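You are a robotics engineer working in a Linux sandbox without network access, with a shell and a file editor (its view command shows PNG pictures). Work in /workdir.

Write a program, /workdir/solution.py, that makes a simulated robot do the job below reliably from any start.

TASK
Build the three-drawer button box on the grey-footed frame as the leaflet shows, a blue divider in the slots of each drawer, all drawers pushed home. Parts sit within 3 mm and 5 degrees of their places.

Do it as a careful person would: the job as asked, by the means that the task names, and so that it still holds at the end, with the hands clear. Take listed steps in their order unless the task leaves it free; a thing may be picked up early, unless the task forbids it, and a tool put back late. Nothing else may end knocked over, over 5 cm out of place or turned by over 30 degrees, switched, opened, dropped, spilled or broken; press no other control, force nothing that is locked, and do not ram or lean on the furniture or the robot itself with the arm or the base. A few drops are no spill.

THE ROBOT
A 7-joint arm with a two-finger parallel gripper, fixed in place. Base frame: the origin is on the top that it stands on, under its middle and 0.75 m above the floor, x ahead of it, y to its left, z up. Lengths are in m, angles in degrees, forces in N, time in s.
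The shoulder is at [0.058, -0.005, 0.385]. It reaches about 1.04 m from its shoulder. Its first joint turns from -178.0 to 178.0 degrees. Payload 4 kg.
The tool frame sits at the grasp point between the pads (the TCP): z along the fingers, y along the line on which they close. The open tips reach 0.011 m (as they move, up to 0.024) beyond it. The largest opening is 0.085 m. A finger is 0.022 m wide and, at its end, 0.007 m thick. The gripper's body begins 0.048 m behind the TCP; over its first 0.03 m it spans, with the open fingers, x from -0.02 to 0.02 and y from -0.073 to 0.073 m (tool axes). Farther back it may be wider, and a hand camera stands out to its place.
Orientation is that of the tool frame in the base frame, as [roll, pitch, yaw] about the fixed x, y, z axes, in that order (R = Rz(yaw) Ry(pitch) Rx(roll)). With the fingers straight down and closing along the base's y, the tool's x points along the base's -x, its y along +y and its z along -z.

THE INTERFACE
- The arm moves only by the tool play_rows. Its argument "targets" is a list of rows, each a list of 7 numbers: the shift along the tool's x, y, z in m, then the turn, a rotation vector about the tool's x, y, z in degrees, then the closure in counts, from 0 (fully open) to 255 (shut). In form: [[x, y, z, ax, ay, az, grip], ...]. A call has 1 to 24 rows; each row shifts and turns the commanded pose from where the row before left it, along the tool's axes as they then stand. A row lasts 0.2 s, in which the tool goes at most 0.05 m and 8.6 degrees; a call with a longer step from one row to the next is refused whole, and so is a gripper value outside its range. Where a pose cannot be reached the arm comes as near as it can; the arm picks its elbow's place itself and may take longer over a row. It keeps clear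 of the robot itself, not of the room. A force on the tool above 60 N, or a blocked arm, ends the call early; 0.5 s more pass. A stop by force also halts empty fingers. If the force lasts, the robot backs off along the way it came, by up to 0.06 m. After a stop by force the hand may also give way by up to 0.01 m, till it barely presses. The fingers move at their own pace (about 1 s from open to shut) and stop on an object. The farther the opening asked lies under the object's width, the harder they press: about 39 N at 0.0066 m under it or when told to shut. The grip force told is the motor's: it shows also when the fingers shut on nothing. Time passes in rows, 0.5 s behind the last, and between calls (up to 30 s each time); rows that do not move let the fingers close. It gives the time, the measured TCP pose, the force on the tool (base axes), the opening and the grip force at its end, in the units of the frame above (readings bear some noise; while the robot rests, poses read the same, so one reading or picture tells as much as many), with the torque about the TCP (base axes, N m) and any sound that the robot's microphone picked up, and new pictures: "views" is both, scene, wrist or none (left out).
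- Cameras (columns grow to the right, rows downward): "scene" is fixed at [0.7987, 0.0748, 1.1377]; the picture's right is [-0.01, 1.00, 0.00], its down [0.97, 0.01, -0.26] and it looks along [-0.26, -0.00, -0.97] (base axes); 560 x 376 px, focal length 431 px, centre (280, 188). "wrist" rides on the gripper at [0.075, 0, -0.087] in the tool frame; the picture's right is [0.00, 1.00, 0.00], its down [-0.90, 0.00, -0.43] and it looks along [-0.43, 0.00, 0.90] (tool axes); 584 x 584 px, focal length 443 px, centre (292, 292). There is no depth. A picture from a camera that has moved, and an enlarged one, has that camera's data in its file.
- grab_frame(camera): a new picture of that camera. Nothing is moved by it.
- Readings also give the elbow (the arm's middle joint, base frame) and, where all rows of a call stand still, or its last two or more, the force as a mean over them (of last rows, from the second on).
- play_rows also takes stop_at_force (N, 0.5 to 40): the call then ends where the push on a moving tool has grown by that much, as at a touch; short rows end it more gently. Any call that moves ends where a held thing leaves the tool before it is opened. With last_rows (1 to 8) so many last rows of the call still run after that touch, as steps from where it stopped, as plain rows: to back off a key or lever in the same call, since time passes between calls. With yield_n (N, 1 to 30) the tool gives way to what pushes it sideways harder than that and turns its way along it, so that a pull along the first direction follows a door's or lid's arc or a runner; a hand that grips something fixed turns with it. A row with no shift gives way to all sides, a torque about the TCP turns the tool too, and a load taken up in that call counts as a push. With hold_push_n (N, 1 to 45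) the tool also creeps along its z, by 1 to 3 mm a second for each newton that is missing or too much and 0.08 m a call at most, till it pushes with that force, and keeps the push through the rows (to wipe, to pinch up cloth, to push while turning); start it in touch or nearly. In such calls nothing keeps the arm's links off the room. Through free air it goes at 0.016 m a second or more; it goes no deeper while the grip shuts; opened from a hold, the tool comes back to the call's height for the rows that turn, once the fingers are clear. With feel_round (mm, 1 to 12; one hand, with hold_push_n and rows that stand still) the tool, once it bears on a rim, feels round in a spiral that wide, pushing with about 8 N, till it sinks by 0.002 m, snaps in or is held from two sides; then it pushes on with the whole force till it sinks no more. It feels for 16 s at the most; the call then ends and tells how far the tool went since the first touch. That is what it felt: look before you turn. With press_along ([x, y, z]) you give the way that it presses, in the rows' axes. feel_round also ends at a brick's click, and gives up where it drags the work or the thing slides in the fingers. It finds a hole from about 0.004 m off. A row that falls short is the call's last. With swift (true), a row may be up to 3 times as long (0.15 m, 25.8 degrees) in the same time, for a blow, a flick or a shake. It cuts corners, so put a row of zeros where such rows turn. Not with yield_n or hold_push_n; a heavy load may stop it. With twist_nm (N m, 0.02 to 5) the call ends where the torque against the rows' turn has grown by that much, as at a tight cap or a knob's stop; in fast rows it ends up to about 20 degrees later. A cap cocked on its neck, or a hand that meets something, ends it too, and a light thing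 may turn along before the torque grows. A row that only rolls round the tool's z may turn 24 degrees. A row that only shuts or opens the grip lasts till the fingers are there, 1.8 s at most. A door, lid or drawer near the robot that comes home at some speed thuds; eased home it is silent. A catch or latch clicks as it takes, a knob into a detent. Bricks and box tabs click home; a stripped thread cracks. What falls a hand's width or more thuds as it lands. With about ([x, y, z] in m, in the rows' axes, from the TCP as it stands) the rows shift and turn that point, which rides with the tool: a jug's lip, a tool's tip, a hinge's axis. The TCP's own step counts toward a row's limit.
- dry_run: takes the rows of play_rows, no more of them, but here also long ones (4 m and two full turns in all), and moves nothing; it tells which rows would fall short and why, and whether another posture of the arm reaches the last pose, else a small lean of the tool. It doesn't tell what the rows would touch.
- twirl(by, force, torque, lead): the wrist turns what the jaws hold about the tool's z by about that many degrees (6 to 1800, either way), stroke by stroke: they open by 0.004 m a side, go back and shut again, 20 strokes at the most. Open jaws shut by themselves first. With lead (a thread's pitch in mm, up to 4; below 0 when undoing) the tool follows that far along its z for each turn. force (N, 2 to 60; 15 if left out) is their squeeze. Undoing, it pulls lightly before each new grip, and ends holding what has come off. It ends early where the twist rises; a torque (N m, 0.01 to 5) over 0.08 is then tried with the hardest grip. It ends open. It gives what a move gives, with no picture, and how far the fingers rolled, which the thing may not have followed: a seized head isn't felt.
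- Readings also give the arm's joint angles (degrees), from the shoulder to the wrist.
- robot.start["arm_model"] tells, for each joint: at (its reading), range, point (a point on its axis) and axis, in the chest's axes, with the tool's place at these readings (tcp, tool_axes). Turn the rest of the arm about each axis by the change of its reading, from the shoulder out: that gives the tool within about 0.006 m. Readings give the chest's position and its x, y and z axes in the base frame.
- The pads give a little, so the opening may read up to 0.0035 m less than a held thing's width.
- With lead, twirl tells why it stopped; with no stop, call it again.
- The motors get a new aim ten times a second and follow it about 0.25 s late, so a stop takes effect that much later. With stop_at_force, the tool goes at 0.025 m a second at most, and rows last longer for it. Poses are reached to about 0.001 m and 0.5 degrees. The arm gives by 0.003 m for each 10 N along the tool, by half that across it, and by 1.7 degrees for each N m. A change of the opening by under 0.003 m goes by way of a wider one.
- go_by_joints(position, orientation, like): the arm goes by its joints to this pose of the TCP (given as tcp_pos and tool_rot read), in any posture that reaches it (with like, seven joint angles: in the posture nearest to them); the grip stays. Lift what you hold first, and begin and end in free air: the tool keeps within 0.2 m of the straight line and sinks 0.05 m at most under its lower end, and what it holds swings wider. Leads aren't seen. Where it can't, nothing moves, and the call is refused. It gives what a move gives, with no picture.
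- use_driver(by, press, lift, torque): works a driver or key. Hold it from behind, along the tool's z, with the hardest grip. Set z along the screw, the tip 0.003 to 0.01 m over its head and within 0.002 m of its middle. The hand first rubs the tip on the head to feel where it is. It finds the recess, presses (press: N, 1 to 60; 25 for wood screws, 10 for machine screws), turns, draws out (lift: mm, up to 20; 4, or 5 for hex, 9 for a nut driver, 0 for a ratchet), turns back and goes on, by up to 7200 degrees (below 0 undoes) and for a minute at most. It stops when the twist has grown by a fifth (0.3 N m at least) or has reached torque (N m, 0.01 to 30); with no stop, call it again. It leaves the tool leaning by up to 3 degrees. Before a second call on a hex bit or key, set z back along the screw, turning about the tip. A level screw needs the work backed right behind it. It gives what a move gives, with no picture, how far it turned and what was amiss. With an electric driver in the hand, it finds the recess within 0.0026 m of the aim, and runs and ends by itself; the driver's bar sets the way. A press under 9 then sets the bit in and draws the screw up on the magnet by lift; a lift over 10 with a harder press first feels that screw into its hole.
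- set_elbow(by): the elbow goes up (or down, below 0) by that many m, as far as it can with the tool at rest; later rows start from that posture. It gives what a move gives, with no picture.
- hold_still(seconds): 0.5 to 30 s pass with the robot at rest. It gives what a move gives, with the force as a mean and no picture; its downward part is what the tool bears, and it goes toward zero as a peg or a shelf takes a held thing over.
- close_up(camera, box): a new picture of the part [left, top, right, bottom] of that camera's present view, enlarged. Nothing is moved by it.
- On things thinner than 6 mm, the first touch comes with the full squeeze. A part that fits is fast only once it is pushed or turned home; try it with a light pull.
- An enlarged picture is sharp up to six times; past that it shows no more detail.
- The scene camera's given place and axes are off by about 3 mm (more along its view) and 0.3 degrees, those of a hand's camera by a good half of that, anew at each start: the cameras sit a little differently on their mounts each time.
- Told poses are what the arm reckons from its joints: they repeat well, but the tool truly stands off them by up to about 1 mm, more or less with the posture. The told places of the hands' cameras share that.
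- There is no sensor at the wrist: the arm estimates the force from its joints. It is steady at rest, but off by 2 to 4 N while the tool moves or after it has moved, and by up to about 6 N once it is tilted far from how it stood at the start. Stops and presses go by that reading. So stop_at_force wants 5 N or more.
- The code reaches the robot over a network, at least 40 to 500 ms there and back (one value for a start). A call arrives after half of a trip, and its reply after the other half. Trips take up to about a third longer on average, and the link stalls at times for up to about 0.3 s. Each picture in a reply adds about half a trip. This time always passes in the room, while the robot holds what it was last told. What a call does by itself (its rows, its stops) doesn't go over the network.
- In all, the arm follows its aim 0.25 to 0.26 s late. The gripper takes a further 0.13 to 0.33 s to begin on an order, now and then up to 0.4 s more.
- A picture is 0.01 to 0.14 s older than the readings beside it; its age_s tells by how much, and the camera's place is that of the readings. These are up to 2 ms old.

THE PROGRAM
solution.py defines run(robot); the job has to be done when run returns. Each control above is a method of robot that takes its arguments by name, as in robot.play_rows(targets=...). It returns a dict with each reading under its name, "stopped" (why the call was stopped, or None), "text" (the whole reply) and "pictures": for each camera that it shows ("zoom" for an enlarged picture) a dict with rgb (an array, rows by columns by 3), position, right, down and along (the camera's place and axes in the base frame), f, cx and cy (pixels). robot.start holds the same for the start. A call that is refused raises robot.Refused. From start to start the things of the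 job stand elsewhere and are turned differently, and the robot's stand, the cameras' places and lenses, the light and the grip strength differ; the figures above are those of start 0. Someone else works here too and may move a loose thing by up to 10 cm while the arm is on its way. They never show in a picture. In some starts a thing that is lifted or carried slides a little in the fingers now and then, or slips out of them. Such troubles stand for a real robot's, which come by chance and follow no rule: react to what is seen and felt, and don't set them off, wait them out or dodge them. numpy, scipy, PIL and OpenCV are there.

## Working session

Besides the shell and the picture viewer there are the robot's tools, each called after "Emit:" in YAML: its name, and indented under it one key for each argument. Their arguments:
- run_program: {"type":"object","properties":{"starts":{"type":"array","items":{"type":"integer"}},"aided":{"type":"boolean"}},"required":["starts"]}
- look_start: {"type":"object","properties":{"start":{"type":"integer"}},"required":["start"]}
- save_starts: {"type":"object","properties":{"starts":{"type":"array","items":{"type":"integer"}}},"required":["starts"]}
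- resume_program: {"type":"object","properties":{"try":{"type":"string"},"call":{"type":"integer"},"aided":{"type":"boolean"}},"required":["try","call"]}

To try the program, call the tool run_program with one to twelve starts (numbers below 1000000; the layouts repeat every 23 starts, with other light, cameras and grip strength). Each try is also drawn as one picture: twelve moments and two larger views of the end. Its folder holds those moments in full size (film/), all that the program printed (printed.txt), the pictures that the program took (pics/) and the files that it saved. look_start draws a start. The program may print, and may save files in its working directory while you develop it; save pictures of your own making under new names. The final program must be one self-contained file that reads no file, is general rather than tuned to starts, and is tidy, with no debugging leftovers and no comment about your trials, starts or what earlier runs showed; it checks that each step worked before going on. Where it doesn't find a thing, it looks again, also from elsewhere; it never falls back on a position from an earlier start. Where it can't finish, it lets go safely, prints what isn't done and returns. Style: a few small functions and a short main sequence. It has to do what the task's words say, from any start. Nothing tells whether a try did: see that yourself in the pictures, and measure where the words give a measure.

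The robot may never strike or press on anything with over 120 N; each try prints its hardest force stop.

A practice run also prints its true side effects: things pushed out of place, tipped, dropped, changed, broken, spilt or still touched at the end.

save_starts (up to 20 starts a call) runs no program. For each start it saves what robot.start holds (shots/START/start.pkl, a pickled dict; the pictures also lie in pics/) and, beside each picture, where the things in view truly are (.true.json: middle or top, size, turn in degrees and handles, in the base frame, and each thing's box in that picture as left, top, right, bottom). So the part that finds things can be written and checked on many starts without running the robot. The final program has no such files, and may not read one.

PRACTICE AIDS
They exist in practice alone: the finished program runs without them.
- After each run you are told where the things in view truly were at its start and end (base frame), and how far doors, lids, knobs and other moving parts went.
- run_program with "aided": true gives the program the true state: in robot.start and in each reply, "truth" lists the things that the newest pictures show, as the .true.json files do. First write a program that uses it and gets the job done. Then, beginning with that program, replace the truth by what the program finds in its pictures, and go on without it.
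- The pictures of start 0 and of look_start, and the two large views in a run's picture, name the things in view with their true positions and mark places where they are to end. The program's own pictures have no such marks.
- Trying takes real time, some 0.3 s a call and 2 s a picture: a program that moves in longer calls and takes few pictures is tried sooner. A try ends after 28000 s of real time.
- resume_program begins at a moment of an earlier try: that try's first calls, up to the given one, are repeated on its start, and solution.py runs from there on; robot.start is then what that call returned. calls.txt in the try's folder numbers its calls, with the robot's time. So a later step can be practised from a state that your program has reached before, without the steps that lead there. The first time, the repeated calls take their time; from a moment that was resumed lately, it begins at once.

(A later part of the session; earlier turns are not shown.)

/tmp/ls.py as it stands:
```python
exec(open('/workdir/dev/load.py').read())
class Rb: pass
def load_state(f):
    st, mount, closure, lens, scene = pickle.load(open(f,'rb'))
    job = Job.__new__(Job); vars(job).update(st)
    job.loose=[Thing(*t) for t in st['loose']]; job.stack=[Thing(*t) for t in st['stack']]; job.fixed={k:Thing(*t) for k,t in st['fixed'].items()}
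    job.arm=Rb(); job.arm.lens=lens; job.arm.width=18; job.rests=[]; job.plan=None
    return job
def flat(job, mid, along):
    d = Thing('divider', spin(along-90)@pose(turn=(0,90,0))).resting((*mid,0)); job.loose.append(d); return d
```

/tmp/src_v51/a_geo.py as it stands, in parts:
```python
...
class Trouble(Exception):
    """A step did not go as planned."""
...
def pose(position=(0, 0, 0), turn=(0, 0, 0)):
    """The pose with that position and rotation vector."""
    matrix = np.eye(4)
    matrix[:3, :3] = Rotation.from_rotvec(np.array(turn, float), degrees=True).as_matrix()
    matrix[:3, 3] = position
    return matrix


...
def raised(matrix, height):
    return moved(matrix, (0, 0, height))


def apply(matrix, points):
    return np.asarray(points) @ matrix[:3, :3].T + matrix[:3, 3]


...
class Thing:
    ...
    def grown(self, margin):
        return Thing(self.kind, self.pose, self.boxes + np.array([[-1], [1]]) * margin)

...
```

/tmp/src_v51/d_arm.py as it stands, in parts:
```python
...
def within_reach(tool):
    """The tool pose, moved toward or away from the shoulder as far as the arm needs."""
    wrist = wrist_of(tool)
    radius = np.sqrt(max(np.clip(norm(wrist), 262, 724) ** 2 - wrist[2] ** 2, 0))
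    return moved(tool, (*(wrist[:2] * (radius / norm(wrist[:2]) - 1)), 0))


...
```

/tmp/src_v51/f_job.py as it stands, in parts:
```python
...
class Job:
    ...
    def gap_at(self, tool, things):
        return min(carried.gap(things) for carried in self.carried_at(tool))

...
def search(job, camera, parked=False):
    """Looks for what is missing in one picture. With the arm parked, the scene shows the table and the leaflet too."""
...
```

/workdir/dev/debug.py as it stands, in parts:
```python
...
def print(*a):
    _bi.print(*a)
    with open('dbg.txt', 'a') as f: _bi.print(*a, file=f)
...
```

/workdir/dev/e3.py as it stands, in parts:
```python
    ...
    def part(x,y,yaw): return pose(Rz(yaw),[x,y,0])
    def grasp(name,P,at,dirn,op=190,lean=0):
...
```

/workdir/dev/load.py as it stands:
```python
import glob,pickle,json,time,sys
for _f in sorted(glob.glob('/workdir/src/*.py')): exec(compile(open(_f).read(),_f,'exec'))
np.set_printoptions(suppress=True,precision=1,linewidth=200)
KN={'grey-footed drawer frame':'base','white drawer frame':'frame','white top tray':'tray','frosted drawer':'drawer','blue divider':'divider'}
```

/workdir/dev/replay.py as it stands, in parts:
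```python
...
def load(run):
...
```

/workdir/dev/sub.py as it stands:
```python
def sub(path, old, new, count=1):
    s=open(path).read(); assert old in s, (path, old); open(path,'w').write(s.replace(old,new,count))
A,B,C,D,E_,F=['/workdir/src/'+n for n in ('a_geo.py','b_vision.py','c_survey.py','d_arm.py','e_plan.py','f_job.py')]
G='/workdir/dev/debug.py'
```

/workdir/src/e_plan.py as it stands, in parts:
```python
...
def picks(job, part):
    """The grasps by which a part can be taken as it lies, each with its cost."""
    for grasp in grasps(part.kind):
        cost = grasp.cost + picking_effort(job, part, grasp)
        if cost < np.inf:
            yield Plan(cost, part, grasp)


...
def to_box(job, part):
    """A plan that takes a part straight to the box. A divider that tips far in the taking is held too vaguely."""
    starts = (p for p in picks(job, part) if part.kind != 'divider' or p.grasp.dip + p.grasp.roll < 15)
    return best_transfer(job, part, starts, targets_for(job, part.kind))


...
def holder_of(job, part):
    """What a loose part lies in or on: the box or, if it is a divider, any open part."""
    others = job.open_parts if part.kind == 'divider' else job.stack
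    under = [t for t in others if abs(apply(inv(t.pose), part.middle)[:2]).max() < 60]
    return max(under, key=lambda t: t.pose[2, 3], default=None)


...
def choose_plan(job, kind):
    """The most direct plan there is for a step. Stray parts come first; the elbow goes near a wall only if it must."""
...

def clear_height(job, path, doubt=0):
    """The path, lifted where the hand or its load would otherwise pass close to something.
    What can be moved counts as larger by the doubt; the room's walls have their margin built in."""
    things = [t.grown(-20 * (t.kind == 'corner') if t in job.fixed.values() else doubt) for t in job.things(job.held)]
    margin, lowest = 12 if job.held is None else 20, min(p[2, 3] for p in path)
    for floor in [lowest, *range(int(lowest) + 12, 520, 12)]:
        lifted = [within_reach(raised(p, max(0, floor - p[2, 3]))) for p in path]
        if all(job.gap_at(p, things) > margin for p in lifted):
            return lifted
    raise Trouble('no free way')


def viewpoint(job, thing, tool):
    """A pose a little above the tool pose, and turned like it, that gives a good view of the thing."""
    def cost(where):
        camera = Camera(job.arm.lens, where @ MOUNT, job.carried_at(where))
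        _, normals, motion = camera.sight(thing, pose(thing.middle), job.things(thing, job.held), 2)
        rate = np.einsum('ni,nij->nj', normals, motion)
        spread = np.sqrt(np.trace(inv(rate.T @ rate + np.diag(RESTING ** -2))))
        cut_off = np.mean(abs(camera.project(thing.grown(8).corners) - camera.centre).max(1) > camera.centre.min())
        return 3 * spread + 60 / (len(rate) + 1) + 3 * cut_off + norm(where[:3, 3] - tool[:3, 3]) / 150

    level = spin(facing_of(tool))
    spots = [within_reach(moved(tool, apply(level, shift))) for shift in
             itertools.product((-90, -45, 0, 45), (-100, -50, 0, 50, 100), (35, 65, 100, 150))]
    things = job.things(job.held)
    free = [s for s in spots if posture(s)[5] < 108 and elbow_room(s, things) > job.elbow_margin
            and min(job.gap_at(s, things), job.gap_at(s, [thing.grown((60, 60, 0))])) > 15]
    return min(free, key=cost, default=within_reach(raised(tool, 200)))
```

```bash
cd /workdir && cut -c1-210 runs/052_start138/dbg.txt | awk '/attempt 3 drawer/{f=1} f' | grep -v 'identify.*share 0\.[0-5]\|has_foot' | head -170
```

```text
[ 266.9 c119] attempt 3 drawer
[ 266.9 c119] fetch drawer [655.  371.9  -0.5] yaw -132.26 tilt 0.08,-0.16 at [ 37.  -56.5  44. ] down [-0.  0. -1.] roll 0 w 3 dip 0 cost 3.1 joints [  2.8  32.6 -23.6 110.1  19.5  41.6  19.5]
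[ 274.7 c122]    v33 sight drawer share 0.85 n 372 d [ 0.1  0.2 -0.4] [0.12, -0.05, -0.13] [655.1 371.7  -0.9] yaw -132.39 tilt 0.12,-0.04
[ 274.7 c122]    fetch error drawer 0.7 [ 0.1  0.2 -0.4] [ 0.1 -0.  -0.1]
[ 282.1 c125]    ease 41 left [-0.7  0.7 -0.3] [ 0.2 -0.1  0.1] F [2.8, 0.3, -1.0]
[ 284.9 c127]    v34 fetch drawer share 0.80 n 138 d [ 0.  -0.1 -0. ] [-0.22, 0.0, 0.09] [655.9 371.1  -0.7] yaw -132.29 tilt 0.12,0.32
[ 284.9 c127]    v34 fetch drawer share 0.79 n 138 d [-0.1  0.1 -0.2] [0.2, 0.21, -0.04] [655.8 371.2  -0.6] yaw -132.26 tilt -0.08,0.12
[ 287.0 c128] insert drawer pull 30 misses 0 w 2.7 joints [ 29.4  69.1 -16.6  54.9  18.4  58.2   2.3]
[ 292.1 c130]    elbow [25.6, 47.0, -10.0, 79.0, 7.8, 53.8, 46.1]
[ 294.6 c131]    STOP stopped in row 7: the held thing left the tool; the commande [0.6, 0.3, -0.3] [0.4919, 0.2123, 0.1838] [11.6, 40.2, -20.2, 96.3, 14.5, 46.2, 81.2]
Step 4: stopped in row 7: the held thing left the tool; the commanded pose is now the measured one
[ 294.6 c131] recover put_back False w 0.0
[ 297.6 c133] attempt 3 drawer
[ 297.6 c133] survey {'drawer': 1}
[ 302.5 c138]    v37 identify drawer share 0.63 surplus 9 blue 0.00 n 46 [717.4  35.5   0. ] yaw -55.72 tilt -0.00,0.09
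[ 302.5 c141]    v40 free drawer share 0.89 surplus 174 mid [479.9 261.1  50.4] up [-0.4, 0.2, 0.89]
[ 302.5 c141]    v40 fallen drawer share 0.89 surplus 174 blue 0.00 mid [479.9 261.1  50.4] low -4.4 up [-0.4, 0.2, 0.89]
[ 302.5 c141] fetch divider [561.6 279.8   6. ] yaw -135.06 tilt 0.00,0.00 at [ 0.  35.6 43. ] down [-0.2  0.2 -1. ] roll 0 w 3 dip 0 cost 6.3 joints [  9.1  29.8 -24.2  85.3  10.1  67.4  84.3] DETOUR to [588. 
[ 322.0 c144]    v41 sight divider share 0.98 n 140 d [-0.3  2.3 -0.4] [-0.03, 0.06, 0.01] [563.5 278.4   5.6] yaw -135.05 tilt -0.06,-0.03
[ 322.0 c144]    fetch error divider 2.4 [-0.3  2.3 -0.4] [-0.   0.1  0. ]
[ 326.3 c146]    elbow [12.8, 62.5, -12.0, 66.6, -3.5, 57.8, 118.0]
[ 329.2 c147]    ease 41 left [-0.3 -0.1  0.1] [-0.2  0.1 -0.1] F [1.9, 1.2, -1.1]
[ 332.8 c149] set_down w 2.7
[ 349.4 c153]    ease 171 left [ 0.6 -0.3 -1.4] [-0.1  0.2 -0.4] F [1.9, -0.3, -0.4]
[ 349.4 c153] let_go [588.  28.   0.] yaw 135.00 tilt 0.00,0.00 joints [-10.3  53.6  -5.1 105.5 -32.4  14.2  83.2] ideal [ -6.1  53.4   0.  105.4   0.   11.9  50.7]
[ 350.9 c154] attempt 3 drawer
No drawer can be taken as things lie
[ 350.9 c154] tip_out drawer [478.2 260.8  49.7]
Step 4: the drawer with the divider in it cannot be taken
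[ 350.9 c154] recover put_back False w 18.0
[ 359.3 c155] attempt 3 drawer
[ 359.3 c155] survey {'divider': 1}
[ 364.2 c159]    v43 free divider share 0.51 surplus -26 mid [581.   33.2  -9.8] up [-0.48, -0.0, 0.88]
[ 364.2 c159]    v43 fallen divider share 0.51 surplus -26 blue 0.00 mid [581.   33.2  -9.8] low -27.4 up [-0.48, -0.0, 0.88]
[ 364.2 c160]    v44 free divider share 0.77 surplus 3 mid [494.3 107.8  26.2] up [-0.63, 0.76, -0.14]
[ 364.2 c160]    v44 fallen divider share 0.77 surplus 3 blue 0.00 mid [494.3 107.8  26.2] low -19.0 up [-0.63, 0.76, -0.14]
[ 370.8 c162]    v46 free divider share 0.77 surplus 35 mid [539.9 265.3 -45.8] up [0.01, 0.49, 0.87]
[ 370.8 c162]    v46 fallen divider share 0.77 surplus 35 blue 0.25 mid [539.9 265.3 -45.8] low -88.9 up [0.01, 0.49, 0.87]
[ 370.8 c163]    v47 free divider share 0.00 surplus -inf mid [576.   50.   27.3] up [-0.95, 0.31, -0.01]
[ 370.8 c163]    v47 fallen divider share 0.00 surplus -inf blue 0.02 mid [574.4  54.1   1.5] low -0.0 up [-1.0, 0.0, -0.0]
[ 370.8 c163] park (0, 25)
[ 381.7 c166]    v48 find_leaflet leaflet share 0.98 n 128 d [ 3.9 -0.  -1.4] [-0.02, -1.05, 1.96] [365.1 323.2  -1.2] yaw 57.22 tilt -0.07,-28.67
[ 381.7 c167]    v49 identify divider share 1.00 surplus 80 blue 0.47 n 148 [585.6  29.2   5.9] yaw 134.62 tilt 0.00,-0.07
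[ 381.7 c167]    v49 free divider share 0.94 surplus 141 mid [588.6  28.4  63.7] up [-0.14, -0.35, 0.93]
[ 381.7 c167]    v49 fallen divider share 0.94 surplus 141 blue 0.90 mid [588.6  28.4  63.7] low 26.7 up [-0.14, -0.35, 0.93]
[ 381.7 c167]    v49 free divider share 0.47 surplus -25 mid [578.3  46.8 -54.7] up [-0.5, 0.27, 0.83]
[ 381.7 c167]    v49 fallen divider share 0.47 surplus -25 blue 0.00 mid [578.3  46.8 -54.7] low -85.7 up [-0.5, 0.27, 0.83]
[ 381.7 c168]    v50 free divider share 0.73 surplus 30 mid [539.1 265.8 -44. ] up [0.01, 0.46, 0.89]
[ 381.7 c168]    v50 fallen divider share 0.73 surplus 30 blue 0.24 mid [539.1 265.8 -44. ] low -85.7 up [0.01, 0.46, 0.89]
[ 390.2 c170]    v52 identify divider share 0.86 surplus 6 blue 0.00 n 78 [517.9 119.6   6. ] yaw -29.18 tilt 0.02,0.00
[ 390.2 c170]    v52 free divider share 0.81 surplus 4 mid [511.9 148.1   6.5] up [-0.41, 0.87, 0.28]
[ 390.2 c170]    v52 fallen divider share 0.81 surplus 4 blue 0.00 mid [511.9 148.1   6.5] low -46.5 up [-0.41, 0.87, 0.28]
[ 390.2 c171]    v53 identify divider share 0.92 surplus 63 blue 0.61 n 149 [587.3  26.7   6.1] yaw 134.62 tilt 0.03,-0.01
[ 390.2 c171]    v53 free divider share 0.68 surplus 25 mid [560.7  11.9  64.8] up [-0.33, -0.35, 0.88]
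[ 390.2 c171]    v53 fallen divider share 0.62 surplus 26 blue 0.55 mid [573.6  13.1  25.2] low 6.2 up [0.0, 0.0, 1.0]
[ 390.2 c171]    v53 identify divider share 0.65 surplus -3 blue 0.00 n 66 [509.5 103.6   6. ] yaw -28.91 tilt 0.00,0.00
[ 390.2 c171]    v53 free divider share 0.72 surplus -12 mid [605.   38.4 -55.7] up [-0.06, -0.22, 0.97]
[ 390.2 c171]    v53 fallen divider share 0.72 surplus -12 blue 0.00 mid [605.   38.4 -55.7] low -86.4 up [-0.06, -0.22, 0.97]
[ 390.2 c171] park (-50, 35)
[ 399.0 c173] REFUSED go_by_joints it found no way there; nothing moved
[ 404.1 c175]    elbow [-20.9, -20.4, 28.2, 122.2, 24.2, 43.5, -25.0]
[ 405.2 c176]    v54 find_leaflet leaflet share 0.98 n 128 d [ 3.8 -0.  -1.4] [-0.02, -1.07, 1.93] [365.  323.1  -1.2] yaw 57.21 tilt -0.04,-28.67
[ 405.2 c177]    v55 identify divider share 1.00 surplus 69 blue 0.45 n 125 [585.6  29.4   5.8] yaw 134.64 tilt 0.01,-0.01
[ 405.2 c177]    v55 free divider share 1.00 surplus 132 mid [586.2  27.7  55.5] up [-0.14, -0.56, 0.82]
[ 405.2 c177]    v55 fallen divider share 1.00 surplus 132 blue 0.96 mid [586.2  27.7  55.5] low 9.4 up [-0.14, -0.56, 0.82]
[ 405.2 c177] fetch drawer [771.4 217.3   0. ] yaw 7.88 tilt 0.00,0.00 at [-37.  -56.5  44. ] down [ 0. -0. -1.] roll 0 w 3 dip 0 cost 3.5 joints [-20.9 -20.4  28.2 122.2  24.2  43.5 -25. ]
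[ 412.0 c179]    elbow [-20.9, -20.4, 28.2, 122.2, 24.2, 43.5, -25.0]
[ 414.7 c181]    elbow [-19.7, -19.2, 25.1, 124.3, 23.5, 42.4, -26.8]
[ 426.0 c186]    v56 sight drawer share 0.86 n 449 d [ 0.1  0.5 -0.7] [-0.11, -0.08, -0.07] [771.4 217.8  -0.7] yaw 7.81 tilt 0.08,-0.11
[ 426.0 c186]    fetch error drawer 1.2 [ 0.1  0.5 -0.7] [-0.1 -0.1 -0.1]
[ 431.3 c188]    ease 42 left [-0.3  0.6  0.7] [ 0.1  0.3 -0. ] F [0.9, 1.5, -0.2]
[ 434.7 c190]    v57 fetch drawer share 0.75 n 138 d [ 0.  -0.2  0. ] [-0.24, 0.0, 0.21] [771.7 217.2  -1. ] yaw 7.59 tilt 0.08,-0.34
[ 434.7 c190]    v57 fetch drawer share 0.80 n 134 d [0.1 0.2 0.3] [0.37, -0.12, 0.02] [771.8 217.3  -1. ] yaw 7.57 tilt -0.04,0.03
[ 436.7 c191] insert drawer pull 30 misses 0 w 2.7 joints [10.7 76.6 -8.7 34.7  9.2 69.4 -8.3]
[ 443.7 c194]    v58 in_hand drawer TOO FAR
Step 4: the drawer has moved in the fingers
[ 443.7 c194] recover put_back True w 2.7
[ 445.5 c195] set_down w 2.7
[ 460.5 c198]    ease 187 left [-4.4  0.  -7.7] [-0.2 -1.9 -0.1] F [1.2, 0.3, 7.5]
[ 460.5 c198] let_go [771.4 217.8  -0.7] yaw 7.81 tilt 0.08,-0.11 joints [10.7 76.2 -7.7 38.1  8.5 64.3 -8.1] ideal [13.3 76.5  0.  36.8  0.  64.9 -5.4]
[ 462.4 c199] attempt 3 drawer
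[ 462.4 c199] fetch drawer [771.4 217.8  -0.7] yaw 7.81 tilt 0.08,-0.11 at [-37.  -56.5  44. ] down [ 0. -0. -1.] roll 0 w 3 dip 0 cost 3.5 joints [10.7 76.2 -7.7 38.1  8.5 64.2 -8.1]
[ 468.2 c202]    v59 sight drawer share 0.88 n 454 d [ 5.1 -1.1 -0.2] [-0.04, 0.08, -0.01] [776.6 217.4  -0.9] yaw 7.81 tilt -0.00,-0.15
[ 468.2 c202]    fetch error drawer 5.3 [ 5.1 -1.1 -0.2] [-0.   0.1 -0. ]
[ 473.6 c204]    ease 42 left [0.4 0.3 0.6] [ 0.   0.2 -0.3] F [0.7, -0.7, -0.9]
[ 476.5 c206]    v60 fetch drawer share 0.74 n 134 d [-0.  0.  0.] [-0.17, -0.0, 0.06] [777.  217.   -0.7] yaw 7.44 tilt -0.00,-0.27
[ 476.5 c206]    v60 fetch drawer share 0.79 n 138 d [-0.1  0.1  0.4] [0.36, 0.06, 0.09] [777.  217.   -0.7] yaw 7.34 tilt 0.05,0.09
[ 478.5 c207] insert drawer pull 30 misses 0 w 2.7 joints [11.1 77.5 -7.1 32.2  7.6 70.9 -7.7]
[ 485.5 c210]    v61 in_hand drawer share 0.86 n 112 d [ 0. -0.  0.] [-0.28, -0.0, 0.0]  
[ 485.5 c210]    v61 sight frame share 0.98 n 118 d [-0.5 -0.1 -0.6] [-0.08, 0.19, 0.05] [451.4 130.2  57. ] yaw -32.69 tilt 0.04,-0.16
[ 490.9 c213]    v62 in_hand drawer share 0.82 n 112 d [ 0. -0.  0.] [0.05, -0.0, -0.0]  
[ 506.7 c218]    ease 65 left [ 0.3  0.6 -0.9] [-0.  -0.1  0. ] F [-0.4, -2.4, 1.1]
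[ 507.8 c219]    v63 in_hand drawer share 0.92 n 112 d [ 0.   0.1 -0. ] [0.14, 0.0, 0.1]  
[ 507.8 c219]    insert error drawer 0.6 [0.3 0.2 0.1] [ 0.1 -0.1 -0.1]
[ 507.8 c219] let_go [451.3 129.3  61.1] yaw -32.75 tilt 0.16,-0.01 joints [ 17.8  37.9   1.1 126.1  -2.6  16.1 -46.9] ideal [ 17.9  38.2   0.  125.4   0.   16.6 -50.4]
[ 514.8 c223]    v64 sight drawer share 0.82 n 309 d [-0.3 -0.   0.5] [-0.22, 0.19, 0.07] [451.  129.4  61.6] yaw -32.69 tilt -0.04,-0.23
[ 514.8 c223]    v64 free drawer share 0.80 surplus 90 mid [446.3 121.9  83.3] up [-0.01, -0.01, 1.0]
[ 514.8 c223]    v64 fallen drawer share 0.80 surplus 90 blue 0.00 mid [446.3 121.9  83.3] low 60.9 up [-0.01, -0.01, 1.0]
[ 514.8 c223]    v64 refresh frame share 0.93 n 201 d [-0.1  0.3 -0. ] [-0.0, 0.09, -0.0] [451.5 130.5  57. ] yaw -32.69 tilt -0.05,-0.16
[ 514.8 c223]    confirm error drawer 0.4 [ 0.1 -0.2  0.3] [-0.  0. -0.]
[ 514.8 c223] attempt 4 divider
[ 514.8 c223] fetch divider [577.   21.7  39.9] yaw -45.41 tilt -7.96,-31.98 at [-0.  -3.6 43. ] down [-0.3 -0.1 -0.9] roll 0 w 3 dip 0 cost 3.3 joints [ 17.7  33.5   1.1 111.3  -1.2  35.3 -48.3]
[ 527.2 c227]    v65 sight divider share 0.50 n 194 d [-11.9  14.4 -16.6] [1.67, 7.01, -9.9] [568.4  34.1  20. ] yaw -57.66 tilt -8.17,-32.01
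[ 527.2 c227]    v65 free divider share 0.50 surplus 3 mid [592.9  46.2  34.4] up [-0.21, -0.65, 0.73]
[ 527.2 c227]    v65 fallen divider share 0.50 surplus 3 blue 0.18 mid [592.9  46.2  34.4] low -15.0 up [-0.21, 0.65, -0.73]
Step 5: the divider is not where it was
[ 527.2 c227] recover put_back False w 18.0
[ 529.4 c228] attempt 4 divider
[ 529.4 c228] survey {'divider': 1}
[ 534.3 c232]    v67 free divider share 0.94 surplus -6 mid [571.   14.3 -53. ] up [-0.49, -0.08, 0.87]
[ 534.3 c232]    v67 fallen divider share 0.94 surplus -6 blue 0.00 mid [571.   14.3 -53. ] low -74.7 up [-0.49, -0.08, 0.87]
[ 538.4 c234]    v69 identify divider share 1.00 surplus 69 blue 0.46 n 125 [585.5  29.3   5.9] yaw 134.63 tilt 0.01,-0.00
[ 538.4 c234]    v69 free divider share 0.87 surplus 95 mid [579.6  27.8  22.1] up [-0.14, -0.19, 0.97]
[ 538.4 c234]    v69 fallen divider share 0.95 surplus 73 blue 0.46 mid [584.8  30.4  37.3] low 18.3 up [0.0, -0.0, 1.0]
[ 538.4 c234]    v69 free divider share 0.63 surplus -28 mid [569.  43. -59.] up [-0.24, 0.46, 0.85]
[ 538.4 c234]    v69 fallen divider share 0.63 surplus -28 blue 0.00 mid [569.  43. -59.] low -100.7 up [-0.24, 0.46, 0.85]
[ 538.4 c234] park (0, 25)
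[ 548.8 c237]    v70 find_leaflet leaflet share 0.98 n 128 d [ 3.9 -0.1 -1.4] [-0.02, -1.05, 1.96] [365.1 323.2  -1.2] yaw 57.22 tilt -0.07,-28.67
[ 548.8 c238]    v71 free divider share 0.49 surplus -24 mid [578.   46.7 -56.4] up [-0.5, 0.27, 0.82]
[ 548.8 c238]    v71 fallen divider share 0.49 surplus -24 blue 0.00 mid [578.   46.7 -56.4] low -87.6 up [-0.5, 0.27, 0.82]
[ 548.8 c239]    v72 free divider share 0.51 surplus 2 mid [543.3 266.9 -22.4] up [-0.1, 0.23, 0.97]
[ 548.8 c239]    v72 fallen divider share 0.47 surplus -1 blue 0.19 mid [546.5 257.2  19. ] low -0.0 up [0.0, -0.0, 1.0]
[ 555.3 c241]    v74 identify divider share 0.76 surplus 2 blue 0.00 n 86 [516.9 117.5   6. ] yaw -29.21 tilt 0.03,0.01
[ 555.3 c241]    v74 free divider share 0.74 surplus -4 mid [505.8 180.4  33.6] up [-0.62, -0.22, 0.75]
[ 555.3 c241]    v74 fallen divider share 0.85 surplus -7 blue 0.00 mid [503.5 180.7  19. ] low -0.0 up [0.0, -0.0, 1.0]
[ 555.3 c242]    v75 identify divider share 0.96 surplus 65 blue 0.60 n 146 [587.4  27.1   6. ] yaw -45.33 tilt -0.03,0.01
[ 555.3 c242]    v75 free divider share 0.64 surplus 25 mid [560.   11.1  65.1] up [-0.29, -0.42, 0.86]
[ 555.3 c242]    v75 fallen divider share 0.67 surplus 33 blue 0.58 mid [578.4  17.8  19.2] low 0.2 up [0.0, 0.0, 1.0]
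[ 555.3 c242]    v75 free divider share 0.68 surplus -20 mid [590.8  39.1 -42.6] up [-0.49, 0.21, 0.84]
[ 555.3 c242]    v75 fallen divider share 0.68 surplus -20 blue 0.00 mid [590.8  39.1 -42.6] low -71.0 up [-0.49, 0.21, 0.84]
[ 555.3 c242] park (-50, 35)
[ 564.5 c244] REFUSED go_by_joints it found no way there; nothing moved
[ 569.5 c246]    elbow [-20.5, -20.0, 28.7, 122.3, 24.0, 43.2, -24.5]
[ 570.6 c247]    v76 find_leaflet leaflet share 0.98 n 128 d [ 3.8 -0.  -1.4] [-0.03, -1.07, 1.95] [365.  323.1  -1.2] yaw 57.22 tilt -0.05,-28.67
[ 570.6 c248]    v77 identify divider share 0.95 surplus 62 blue 0.43 n 124 [585.8  29.5   6.1] yaw 134.64 tilt 0.00,-0.01
[ 570.6 c248]    v77 free divider share 1.00 surplus 114 mid [579.1  38.2 -34.2] up [-0.14, 0.04, 0.99]
[ 570.6 c248]    v77 fallen divider share 1.00 surplus 114 blue 0.96 mid [579.1  38.2 -34.2] low -55.3 up [-0.14, 0.04, 0.99]
[ 570.6 c248]    v77 free divider share 0.49 surplus -26 mid [579.7  36.6  -2. ] up [-0.56, 0.11, 0.82]
[ 570.6 c248]    v77 fallen divider share 0.49 surplus -26 blue 0.00 mid [579.7  36.6  -2. ] low -24.4 up [-0.56, 0.11, 0.82]
[ 570.6 c249]    v78 free divider share 0.46 surplus -10 mid [543.5 272.  -52.8] up [-0.1, 0.45, 0.89]
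[ 570.6 c249]    v78 fallen divider share 0.42 surplus -8 blue 0.21 mid [548.3 252.2  19. ] low -0.0 up [0.0, -0.0, 1.0]
[ 578.8 c250] park (50, 35)
[ 585.4 c253]    v80 find_leaflet leaflet share 0.98 n 128 d [ 3.9 -0.  -1.4] [-0.03, -1.07, 1.95] [365.1 323.2  -1.2] yaw 57.23 tilt -0.05,-28.67
[ 585.4 c254]    v81 free divider share 0.49 surplus -24 mid [578.2  46.6 -55. ] up [-0.5, 0.28, 0.82]
[ 585.4 c254]    v81 fallen divider share 0.49 surplus -24 blue 0.00 mid [578.2  46.6 -55. ] low -86.5 up [-0.5, 0.28, 0.82]
[ 585.4 c255]    v82 free divider share 0.75 surplus 33 mid [539.6 265.3 -43.7] up [0.02, 0.46, 0.89]
[ 585.4 c255]    v82 fallen divider share 0.75 surplus 33 blue 0.25 mid [539.6 265.3 -43.7] low -85.7 up [0.02, 0.46, 0.89]
[ 592.2 c257]    v84 identify divider share 0.88 surplus 9 blue 0.71 n 147 [584.9  29.5   4.7] yaw -45.89 tilt -0.04,0.01
[ 592.2 c257]    v84 free divider share 0.81 surplus 0 mid [587.5  27.   -1.9] up [-0.29, 0.02, 0.96]
[ 592.2 c257]    v84 fallen divider share 0.81 surplus 0 blue 0.44 mid [587.5  27.   -1.9] low -21.5 up [-0.29, 0.02, 0.96]
[ 592.2 c258]    v85 free divider share 0.73 surplus -18 mid [582.2 306.4  -4.2] up [-0.82, 0.37, 0.43]
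[ 592.2 c258]    v85 fallen divider share 0.73 surplus -18 blue 0.00 mid [582.2 306.4  -4.2] low -33.6 up [-0.82, 0.37, 0.43]
[ 592.2 c259]    v86 free divider share 0.00 surplus -inf mid [272.  280.   26.2] up [-0.5, -0.0, 0.87]
[ 592.2 c259]    v86 fallen divider share 0.00 surplus -inf blue 0.00 mid [271.  280.8  19. ] low -0.0 up [0.0, 0.0, 1.0]
[ 592.2 c259] park (0, 55)
[ 604.8 c262]    v87 find_leaflet leaflet share 0.98 n 128 d [ 3.9 -0.  -1.4] [-0.03, -1.05, 1.95] [365.1 323.2  -1.2] yaw 57.21 tilt -0.07,-28.67
[ 604.8 c263]    v88 free divider share 0.49 surplus -24 mid [579.2  38.1 -12.6] up [-0.58, 0.12, 0.81]
[ 604.8 c263]    v88 fallen divider share 0.49 surplus -24 blue 0.00 mid [579.2  38.1 -12.6] low -35.3 up [-0.58, 0.12, 0.81]
[ 604.8 c264]    v89 free divider share 0.42 surplus 0 mid [558.1 264.9  24.8] up [-0.96, -0.24, 0.17]
[ 604.8 c264]    v89 fallen divider share 0.39 surplus -0 blue 0.00 mid [556.1 272.3   1.5] low -0.0 up [-1.0, 0.0, 0.0]
[ 611.7 c266]    v91 free divider share 0.73 surplus -4 mid [520.5 235.9  -8.9] up [-0.51, -0.25, 0.82]
[ 611.7 c266]    v91 fallen divider share 0.73 surplus -4 blue 0.00 mid [520.5 235.9  -8.9] low -38.7 up [-0.51, -0.25, 0.82]
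[ 611.7 c267]    v92 identify divider share 0.85 surplus -3 blue 0.00 n 27 [546.   16.7   6. ] yaw -51.04 tilt -0.00,0.00
[ 611.7 c267]    v92 free divider share 0.64 surplus -6 mid [582.3  34.7 -24.6] up [-0.29, 0.42, 0.86]
[ 611.7 c267]    v92 fallen divider share 0.62 surplus -6 blue 0.00 mid [573.1  21.1  19. ] low 0.0 up [0.0, 0.0, 1.0]
[ 611.7 c267] park (0, 0)
[ 623.1 c270]    v93 find_leaflet leaflet share 0.98 n 128 d [ 3.9 -0.  -1.4] [-0.02, -1.04, 1.97] [365.1 323.2  -1.2] yaw 57.22 tilt -0.08,-28.66
[ 623.1 c271]    v94 free divider share 0.36 surplus -25 mid [576.9  40.6 -32.5] up [-0.52, 0.04, 0.85]
[ 623.1 c271]    v94 fallen divider share 0.44 surplus -33 blue 0.00 mid [581.   33.3  37. ] low 18.0 up [0.0, -0.0, 1.0]
[ 623.1 c272]    v95 free divider share 0.81 surplus 40 mid [539.  267.6 -50.9] up [0.02, 0.46, 0.89]
```

View /workdir/runs/052_start141/film.png

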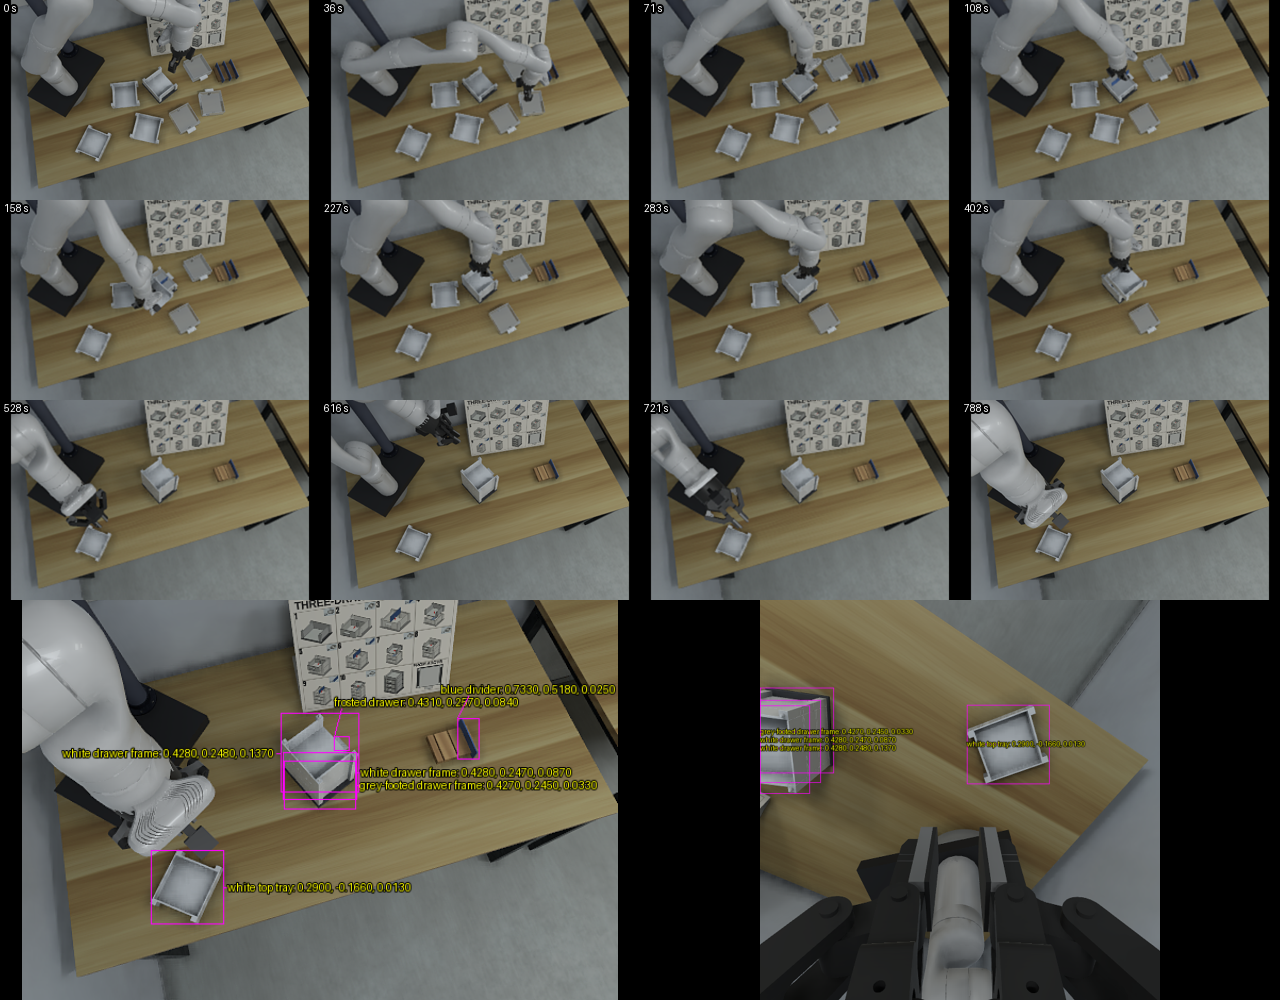

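View /workdir/runs/052_start138/film.png

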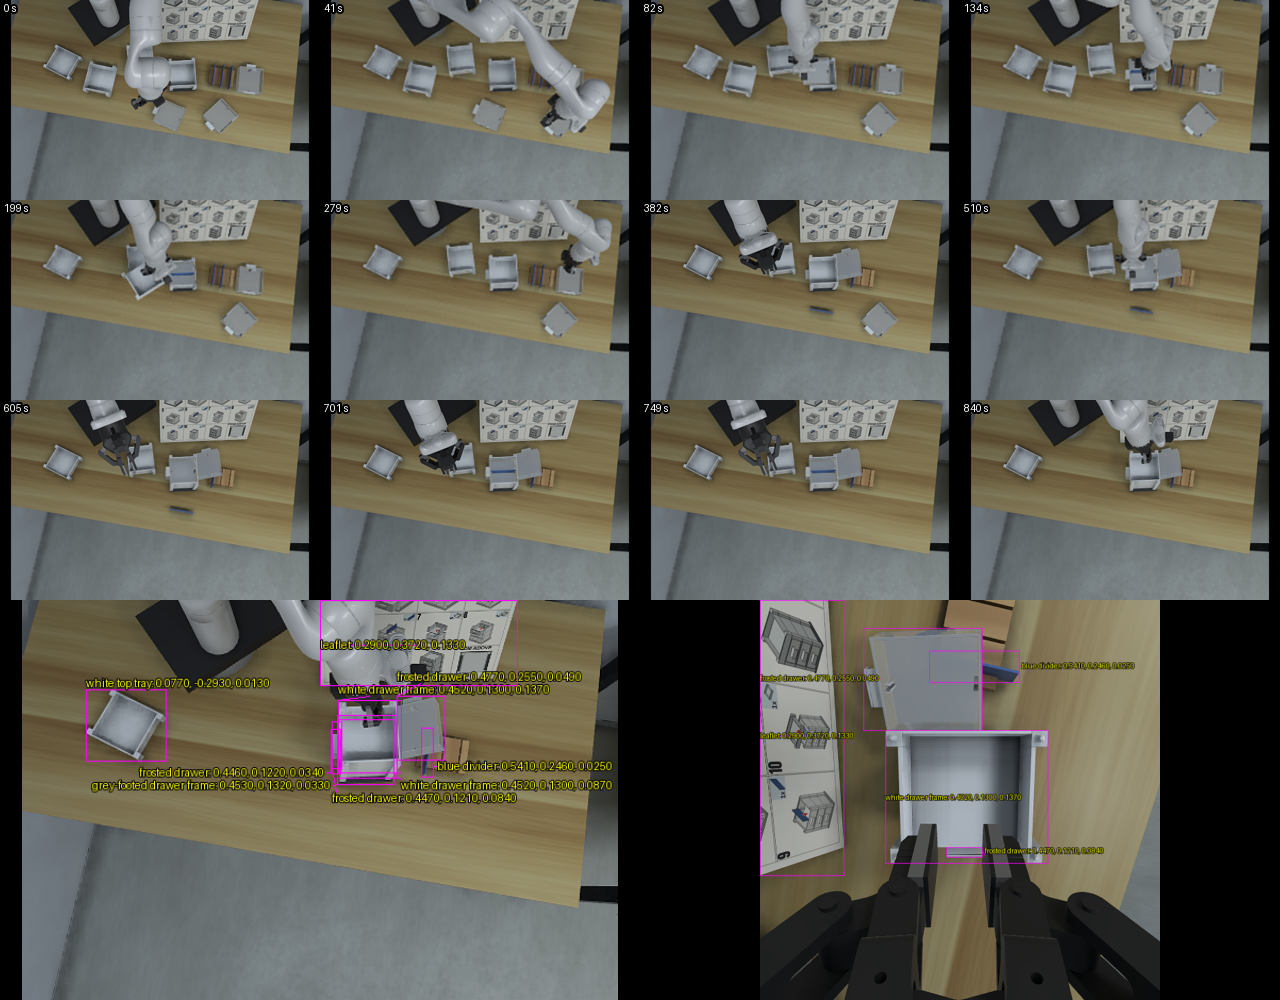

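```bash
cd /workdir && for r in 034 035 037 038 039 040 041 042 043 045 046 047 051 052; do for d in runs/${r}_start*; do [ -f $d/dbg.txt ] && awk -v d=$(basename $d) '/ fetch [a-z]* \[/{k=$0; t0=$0; sub(/.*fetch /,"",k); split(k,a," "); kind=a[1]} /\] insert [a-z]* pull/{ti=$0; sub(/ c.*/,"",ti); gsub(/[\[ ]/,"",ti)} /STOP.*held thing left/{t=$0; sub(/ c[0-9].*/,"",t); gsub(/[\[ ]/,"",t); p=$0; sub(/.*commande \[[^]]*\] /,"",p); sub(/\] .*/,"",p); printf "%s %s dt %.1f %s\n", d, kind, t-ti, p} /END/{e=$NF} END{if(e!=9) print d, "   UNFINISHED", e}' $d/dbg.txt; done; done; cat runs/*/printed.txt | grep 'not where' | sed 's/Step [0-9]*: //' | sort | uniq -c; grep -l 'base is not where' runs/*/printed.txt
```

```text
045_start62 drawer dt 2.3 [0.2452, 0.3455, 0.147
045_start64 tray dt 1.5 [0.3624, -0.1414, 0.0536
045_start65 drawer dt 1.1 [0.5746, 0.1519, 0.0746
045_start65 drawer dt 48.8 [0.6524, 0.083, 0.0701
045_start65 tray dt 2.4 [0.1926, -0.2708, 0.2166
045_start70 divider dt 21.2 [ 277.4 c140
045_start71 drawer dt 2.6 [0.7876, 0.1839, 0.252
046_start72 tray dt 4.1 [ 773.0 c379
046_start73 divider dt 9.4 [0.3909, 0.1204, 0.1852
046_start73 divider dt 2.5 [0.4616, 0.2387, 0.2401
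046_start73 tray dt 3.9 [ 847.5 c440
046_start75 drawer dt 2.4 [0.4531, 0.0175, 0.1834
046_start76 drawer dt 3.6 [ 445.9 c244
046_start78 divider dt 6.4 [0.2918, 0.4971, 0.2423
046_start78 tray dt 4.0 [ 685.6 c328
046_start79 divider dt 3.7 [ 116.2 c50
046_start79 drawer dt 62.1 [0.5177, -0.0147, 0.2801
046_start79 tray dt 5.1 [ 920.1 c413
046_start79 tray dt 26.2 [0.2115, -0.1905, 0.0592
047_start108 divider dt 2.8 [0.2731, 0.1997, 0.1406
047_start109 divider dt 12.1 [0.415, 0.2921, 0.2786
047_start109    UNFINISHED 7
047_start118 divider dt 76.4 [ 560.6 c241
047_start118 divider dt 122.0 [0.7228, 0.4603, 0.0891
047_start118 divider dt 19.1 [0.4978, 0.1507, 0.2766
047_start95 divider dt 66.4 [ 505.6 c242
047_start95    UNFINISHED 7
051_start120 drawer dt 47.8 [0.7224, 0.3427, 0.1596
051_start121    UNFINISHED 0
051_start124 drawer dt 2.6 [0.3883, 0.4029, 0.134
051_start124 divider dt 61.8 [0.2495, 0.7319, 0.0754
051_start124    UNFINISHED 7
051_start126 drawer dt 3.6 [  51.4 c22
051_start126 divider dt 2.7 [0.2784, 0.1531, 0.1878
051_start129 drawer dt 2.5 [0.2524, 0.3701, 0.1344
051_start129 tray dt 7.1 [ 635.9 c302
052_start124 divider dt 3.8 [ 333.4 c173
052_start133 divider dt 3.9 [0.2539, 0.4869, 0.1376
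052_start133 tray dt 2.7 [0.3471, -0.0752, 0.2196
052_start138 drawer dt 7.6 [0.4919, 0.2123, 0.1838
052_start138    UNFINISHED 6
052_start141 drawer dt 2.7 [0.6185, 0.1057, 0.2442
052_start141    UNFINISHED 6
      1 divider: the divider is not where it was
      6 drawer: the drawer is not where it was
      2 the base is not where it was
     29 the divider is not where it was
     51 the drawer is not where it was
      9 the frame is not where it was
      2 the tray is not where it was
runs/033_start1/printed.txt
runs/051_start121/printed.txt
```

```bash
cd /workdir && grep -h 'sight \(base\|frame\) share' runs/0[345]*/dbg.txt | python3 -c "
import sys,re,numpy as np
v=[]
for l in sys.stdin:
    m=re.search(r'sight (\w+) share (\S+).* d \[([^\]]*)\].*\] \[([^\]]*)\] yaw',l)
    if m:
        d=np.array(m[3].split(),float); z=float(m[4].split()[2])
        if m[1]=='base' or z>30: v.append((np.hypot(*d[:2]),float(m[2]),l.strip()[:150]))
print(len(v)); 
for x in sorted(v,key=lambda x:-x[0])[:8]: print(x)
for x in sorted(v,key=lambda x:x[1])[:8]: print(x)
"; ls runs/052_start138/state*
```

```text
712
(np.float64(12.287391912037315), 0.94, '[  52.1 c24]    v12 sight base share 0.94 n 221 d [ -6.7 -10.3  -0.5] [0.01, -0.02, -0.03] [577.3 238.8   7.5] yaw 172.46 tilt 0.02,0.01')
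(np.float64(11.715374513859981), 0.96, '[  50.4 c23]    v12 sight base share 0.96 n 199 d [ 7.5 -9.  -0.5] [-0.13, -0.03, 0.78] [519.3 211.3   7.5] yaw -178.03 tilt 0.03,-0.13')
(np.float64(9.850888284819801), 0.45, '[ 575.8 c285]    v64 sight frame share 0.45 n 210 d [ 9.8 -1.   0.7] [0.28, 0.02, 2.62] [418.4 252.7 108.4] yaw 160.61 tilt 0.22,0.31')
(np.float64(9.10494371207203), 0.99, '[  53.7 c23]    v12 sight base share 0.99 n 224 d [-9.1 -0.3 -0.5] [0.07, 0.06, 0.07] [521.1 210.6   7.5] yaw -178.89 tilt -0.06,0.07')
(np.float64(8.928605714219886), 0.98, '[  50.8 c24]    v12 sight base share 0.98 n 210 d [-8.6 -2.4 -0.6] [0.05, -0.09, 0.11] [520.7 211.2   7.4] yaw -178.61 tilt 0.09,0.05')
(np.float64(8.688498144098324), 0.91, '[  54.9 c23]    v12 sight base share 0.91 n 179 d [ 1.8  8.5 -0.8] [-0.05, -0.02, -0.36] [452.  129.7   7.2] yaw -32.96 tilt 0.02,-0.05')
(np.float64(8.653323061113575), 0.94, '[  60.3 c32]    v12 sight base share 0.94 n 175 d [-4.8 -7.2 -0.8] [-0.08, 0.02, 0.08] [518.3 -42.9   7.2] yaw -133.78 tilt -0.02,-0.08')
(np.float64(8.500588214941363), 0.96, '[  49.2 c23]    v12 sight base share 0.96 n 186 d [ 8.5 -0.1 -1.3] [0.09, -0.15, -0.2] [361.2 119.9   6.7] yaw 36.55 tilt 0.15,0.09')
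(np.float64(9.850888284819801), 0.45, '[ 575.8 c285]    v64 sight frame share 0.45 n 210 d [ 9.8 -1.   0.7] [0.28, 0.02, 2.62] [418.4 252.7 108.4] yaw 160.61 tilt 0.22,0.31')
(np.float64(0.223606797749979), 0.62, '[ 421.6 c220]    v169 sight base share 0.62 n 97 d [ 0.1 -0.2 -1.8] [0.1, -0.04, -0.04] [268.    6.4   5.1] yaw 47.70 tilt 0.01,0.14')
(np.float64(6.198386886924694), 0.67, '[ 218.3 c106]    v81 sight base share 0.67 n 84 d [ 6.1  1.1 -1.1] [0.03, 0.04, -0.35] [267.7   6.4   6.9] yaw 47.74 tilt -0.04,0.03')
(np.float64(0.31622776601683794), 0.69, '[ 106.3 c49]    v17 sight base share 0.69 n 316 d [-0.1 -0.3 -0.2] [-0.08, 0.09, -0.03] [616.5 124.2   7.3] yaw 5.97 tilt 0.11,-0.28')
(np.float64(0.7071067811865475), 0.71, '[ 626.4 c309]    v83 sight frame share 0.71 n 200 d [-0.7  0.1 -0.5] [-0.37, 0.0, 0.2] [428.  248.7 107.5] yaw 158.08 tilt -0.00,-0.37')
(np.float64(0.3605551275463989), 0.72, '[ 106.3 c53]    v17 sight base share 0.72 n 316 d [-0.2  0.3 -0.1] [0.16, 0.07, 0.04] [531.6 177.9   7.2] yaw 10.31 tilt 0.14,-0.06')
(np.float64(0.8602325267042626), 0.73, '[  71.8 c32]    v12 sight base share 0.73 n 278 d [-0.7 -0.5 -0.2] [0.21, -0.17, -0.26] [326.1  40.5   7.8] yaw -108.39 tilt 0.17,0.21')
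(np.float64(0.5), 0.74, '[ 527.1 c276]    v66 sight frame share 0.74 n 140 d [-0.3 -0.4  0.6] [0.06, -0.03, 0.09] [386.4 148.6 107.3] yaw 132.71 tilt 0.31,0.12')
runs/052_start138/state119.pkl
runs/052_start138/state133.pkl
runs/052_start138/state15.pkl
runs/052_start138/state154.pkl
runs/052_start138/state155.pkl
runs/052_start138/state199.pkl
runs/052_start138/state223.pkl
runs/052_start138/state228.pkl
runs/052_start138/state299.pkl
runs/052_start138/state45.pkl
runs/052_start138/state70.pkl
runs/052_start138/state93.pkl
```

```bash
cd /workdir && cp -r src /tmp/src_v52 && cat > /tmp/ed.py <<'E'
exec(open('/workdir/dev/sub.py').read())
s=open(E_).read()
a=s.index('def clear_height'); b=s.index('def viewpoint')
new='''def clear_height(job, path, doubt=0):
    """The path, lifted where the hand or its load would otherwise pass close to something: all along for an empty
    hand, and by ramps for a load, which is best kept low. Loose parts count as larger by the doubt, and the box by
    part of it; the room's walls have their margin built in."""
    things = ([t.grown(-20 * (t.kind == 'corner')) for t in job.fixed.values()] + [t.grown(doubt) for t in job.loose]
              + [t.grown(np.minimum(doubt, 45)) for t in job.stack if t is not job.held])
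    margin, ramp = (12, 0) if job.held is None else (20, 40)
    steps, floors = np.arange(len(path)), np.zeros(len(path))
    while floors.max() < 520:
        lifted = [within_reach(raised(p, max(0, floor - p[2, 3]))) for p, floor in zip(path, floors)]
        needs = [p[2, 3] + 12 - ramp * np.maximum(0, abs(steps - step) - 1)
                 for step, p in enumerate(lifted) if job.gap_at(p, things) < margin]
        if not needs:
            return lifted
        floors = np.max([floors, *needs], axis=0)
    raise Trouble('no free way')


'''
open(E_,'w').write(s[:a]+new+s[b:])
sub(E_, '''    under = [t for t in others if abs(apply(inv(t.pose), part.middle)[:2]).max() < 60]
''','''    under = [t for t in others if (abs(apply(inv(t.pose), part.middle) - (0, 0, 192)) < (60, 60, 200)).all()]
''')
E
python3 /tmp/ed.py; grep -n 'job.held' src/*.py | grep -v 'is None\|is not None' | head -30
cat > /tmp/t138.py <<'E'
exec(open('/tmp/ls.py').read())
exec(open('/workdir/dev/load.py').read())
job = load_state('/workdir/runs/052_start138/state154.pkl')
for t in job.loose: print(t.kind,t.middle,t.pose[2,:3],holder_of(job,t))
dr=[t for t in job.loose if t.kind=='drawer' and not t.upright][0]
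t=time.time(); P=list(picks(job,dr)); print('picks',len(P),time.time()-t)
p=to_box(job,dr); print(p.cost, p.grasp and p.grasp.closed[:3,3])
job.loose=[t for t in job.loose if t.kind!='drawer' or t is dr]
p=choose_plan(job,'drawer'); print(p.cost,p.part and p.part.kind, p.target)
E
python3 /tmp/t138.py
```

```text
src/e_plan.py:264:        below = Thing('divider', pose(job.held.at(path[-1] @ job.grip).middle * (1, 1, 0)))
src/e_plan.py:319:              + [t.grown(np.minimum(doubt, 45)) for t in job.stack if t is not job.held])
src/e_plan.py:336:        _, normals, motion = camera.sight(thing, pose(thing.middle), job.things(thing, job.held), 2)
src/e_plan.py:345:    things = job.things(job.held)
src/f_job.py:158:        dividers = [t for t in [*job.known, job.held] if t and t.kind == 'divider']
src/f_job.py:221:    view, tool, part = job.arm.view('wrist'), job.arm.tool, job.held
src/f_job.py:320:    job.held, job.plan, job.grip, part.edges = part, plan, inv(arm.tool) @ fit.pose, fit.edges
src/f_job.py:329:    part, job.held = job.held, None
src/f_job.py:340:    start = Plan(0, job.held, job.plan.grasp._replace(closed=inv(job.grip)))
src/f_job.py:341:    return best_transfer(job, job.held, [start], targets).target
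src/f_job.py:346:    for targets in [*([rest] for rest in job.rests), rests_for(job, job.held)]:
src/f_job.py:349:    below = job.held.at(job.arm.tool @ job.grip)
src/f_job.py:377:    arm, part, way = job.arm, job.held, way_in(job.held.kind, target)
src/f_job.py:413:        job.held, drawer.pose = divider, moved(drawer.pose, back * out)
src/f_job.py:421:    part, target = job.held, handiest(job, targets_for(job, job.held.kind)) or job.plan.target
src/f_job.py:505:        job.dropped, job.held = job.held.at(arm.tool @ job.grip), None
tray [  74.1 -291.7   13. ] [-0.  0.  1.] None
frame [282.6  14.8  28.1] [-0.  0.  1.] None
divider [533.3 251.6  25. ] [0. 0. 1.] None
drawer [772.6 208.4  21.5] [0. 0. 1.] None
drawer [478.2 260.8  49.7] [-0.4  0.2  0.9] None
divider [588.  28.  19.] [0. 0. 1.] None
picks 116 0.6862037181854248
3.8839944536059767 [-37.  -56.5  44. ]
3.8839944536059767 drawer Target(host=<__main__.Thing object at 0x7fc868e48250>, seat=array([[ 1.,  0.,  0.,  0.],
       [ 0.,  1.,  0., -1.],
       [ 0.,  0.,  1.,  4.],
       [ 0.,  0.,  0.,  1.]]), pull=30)
```

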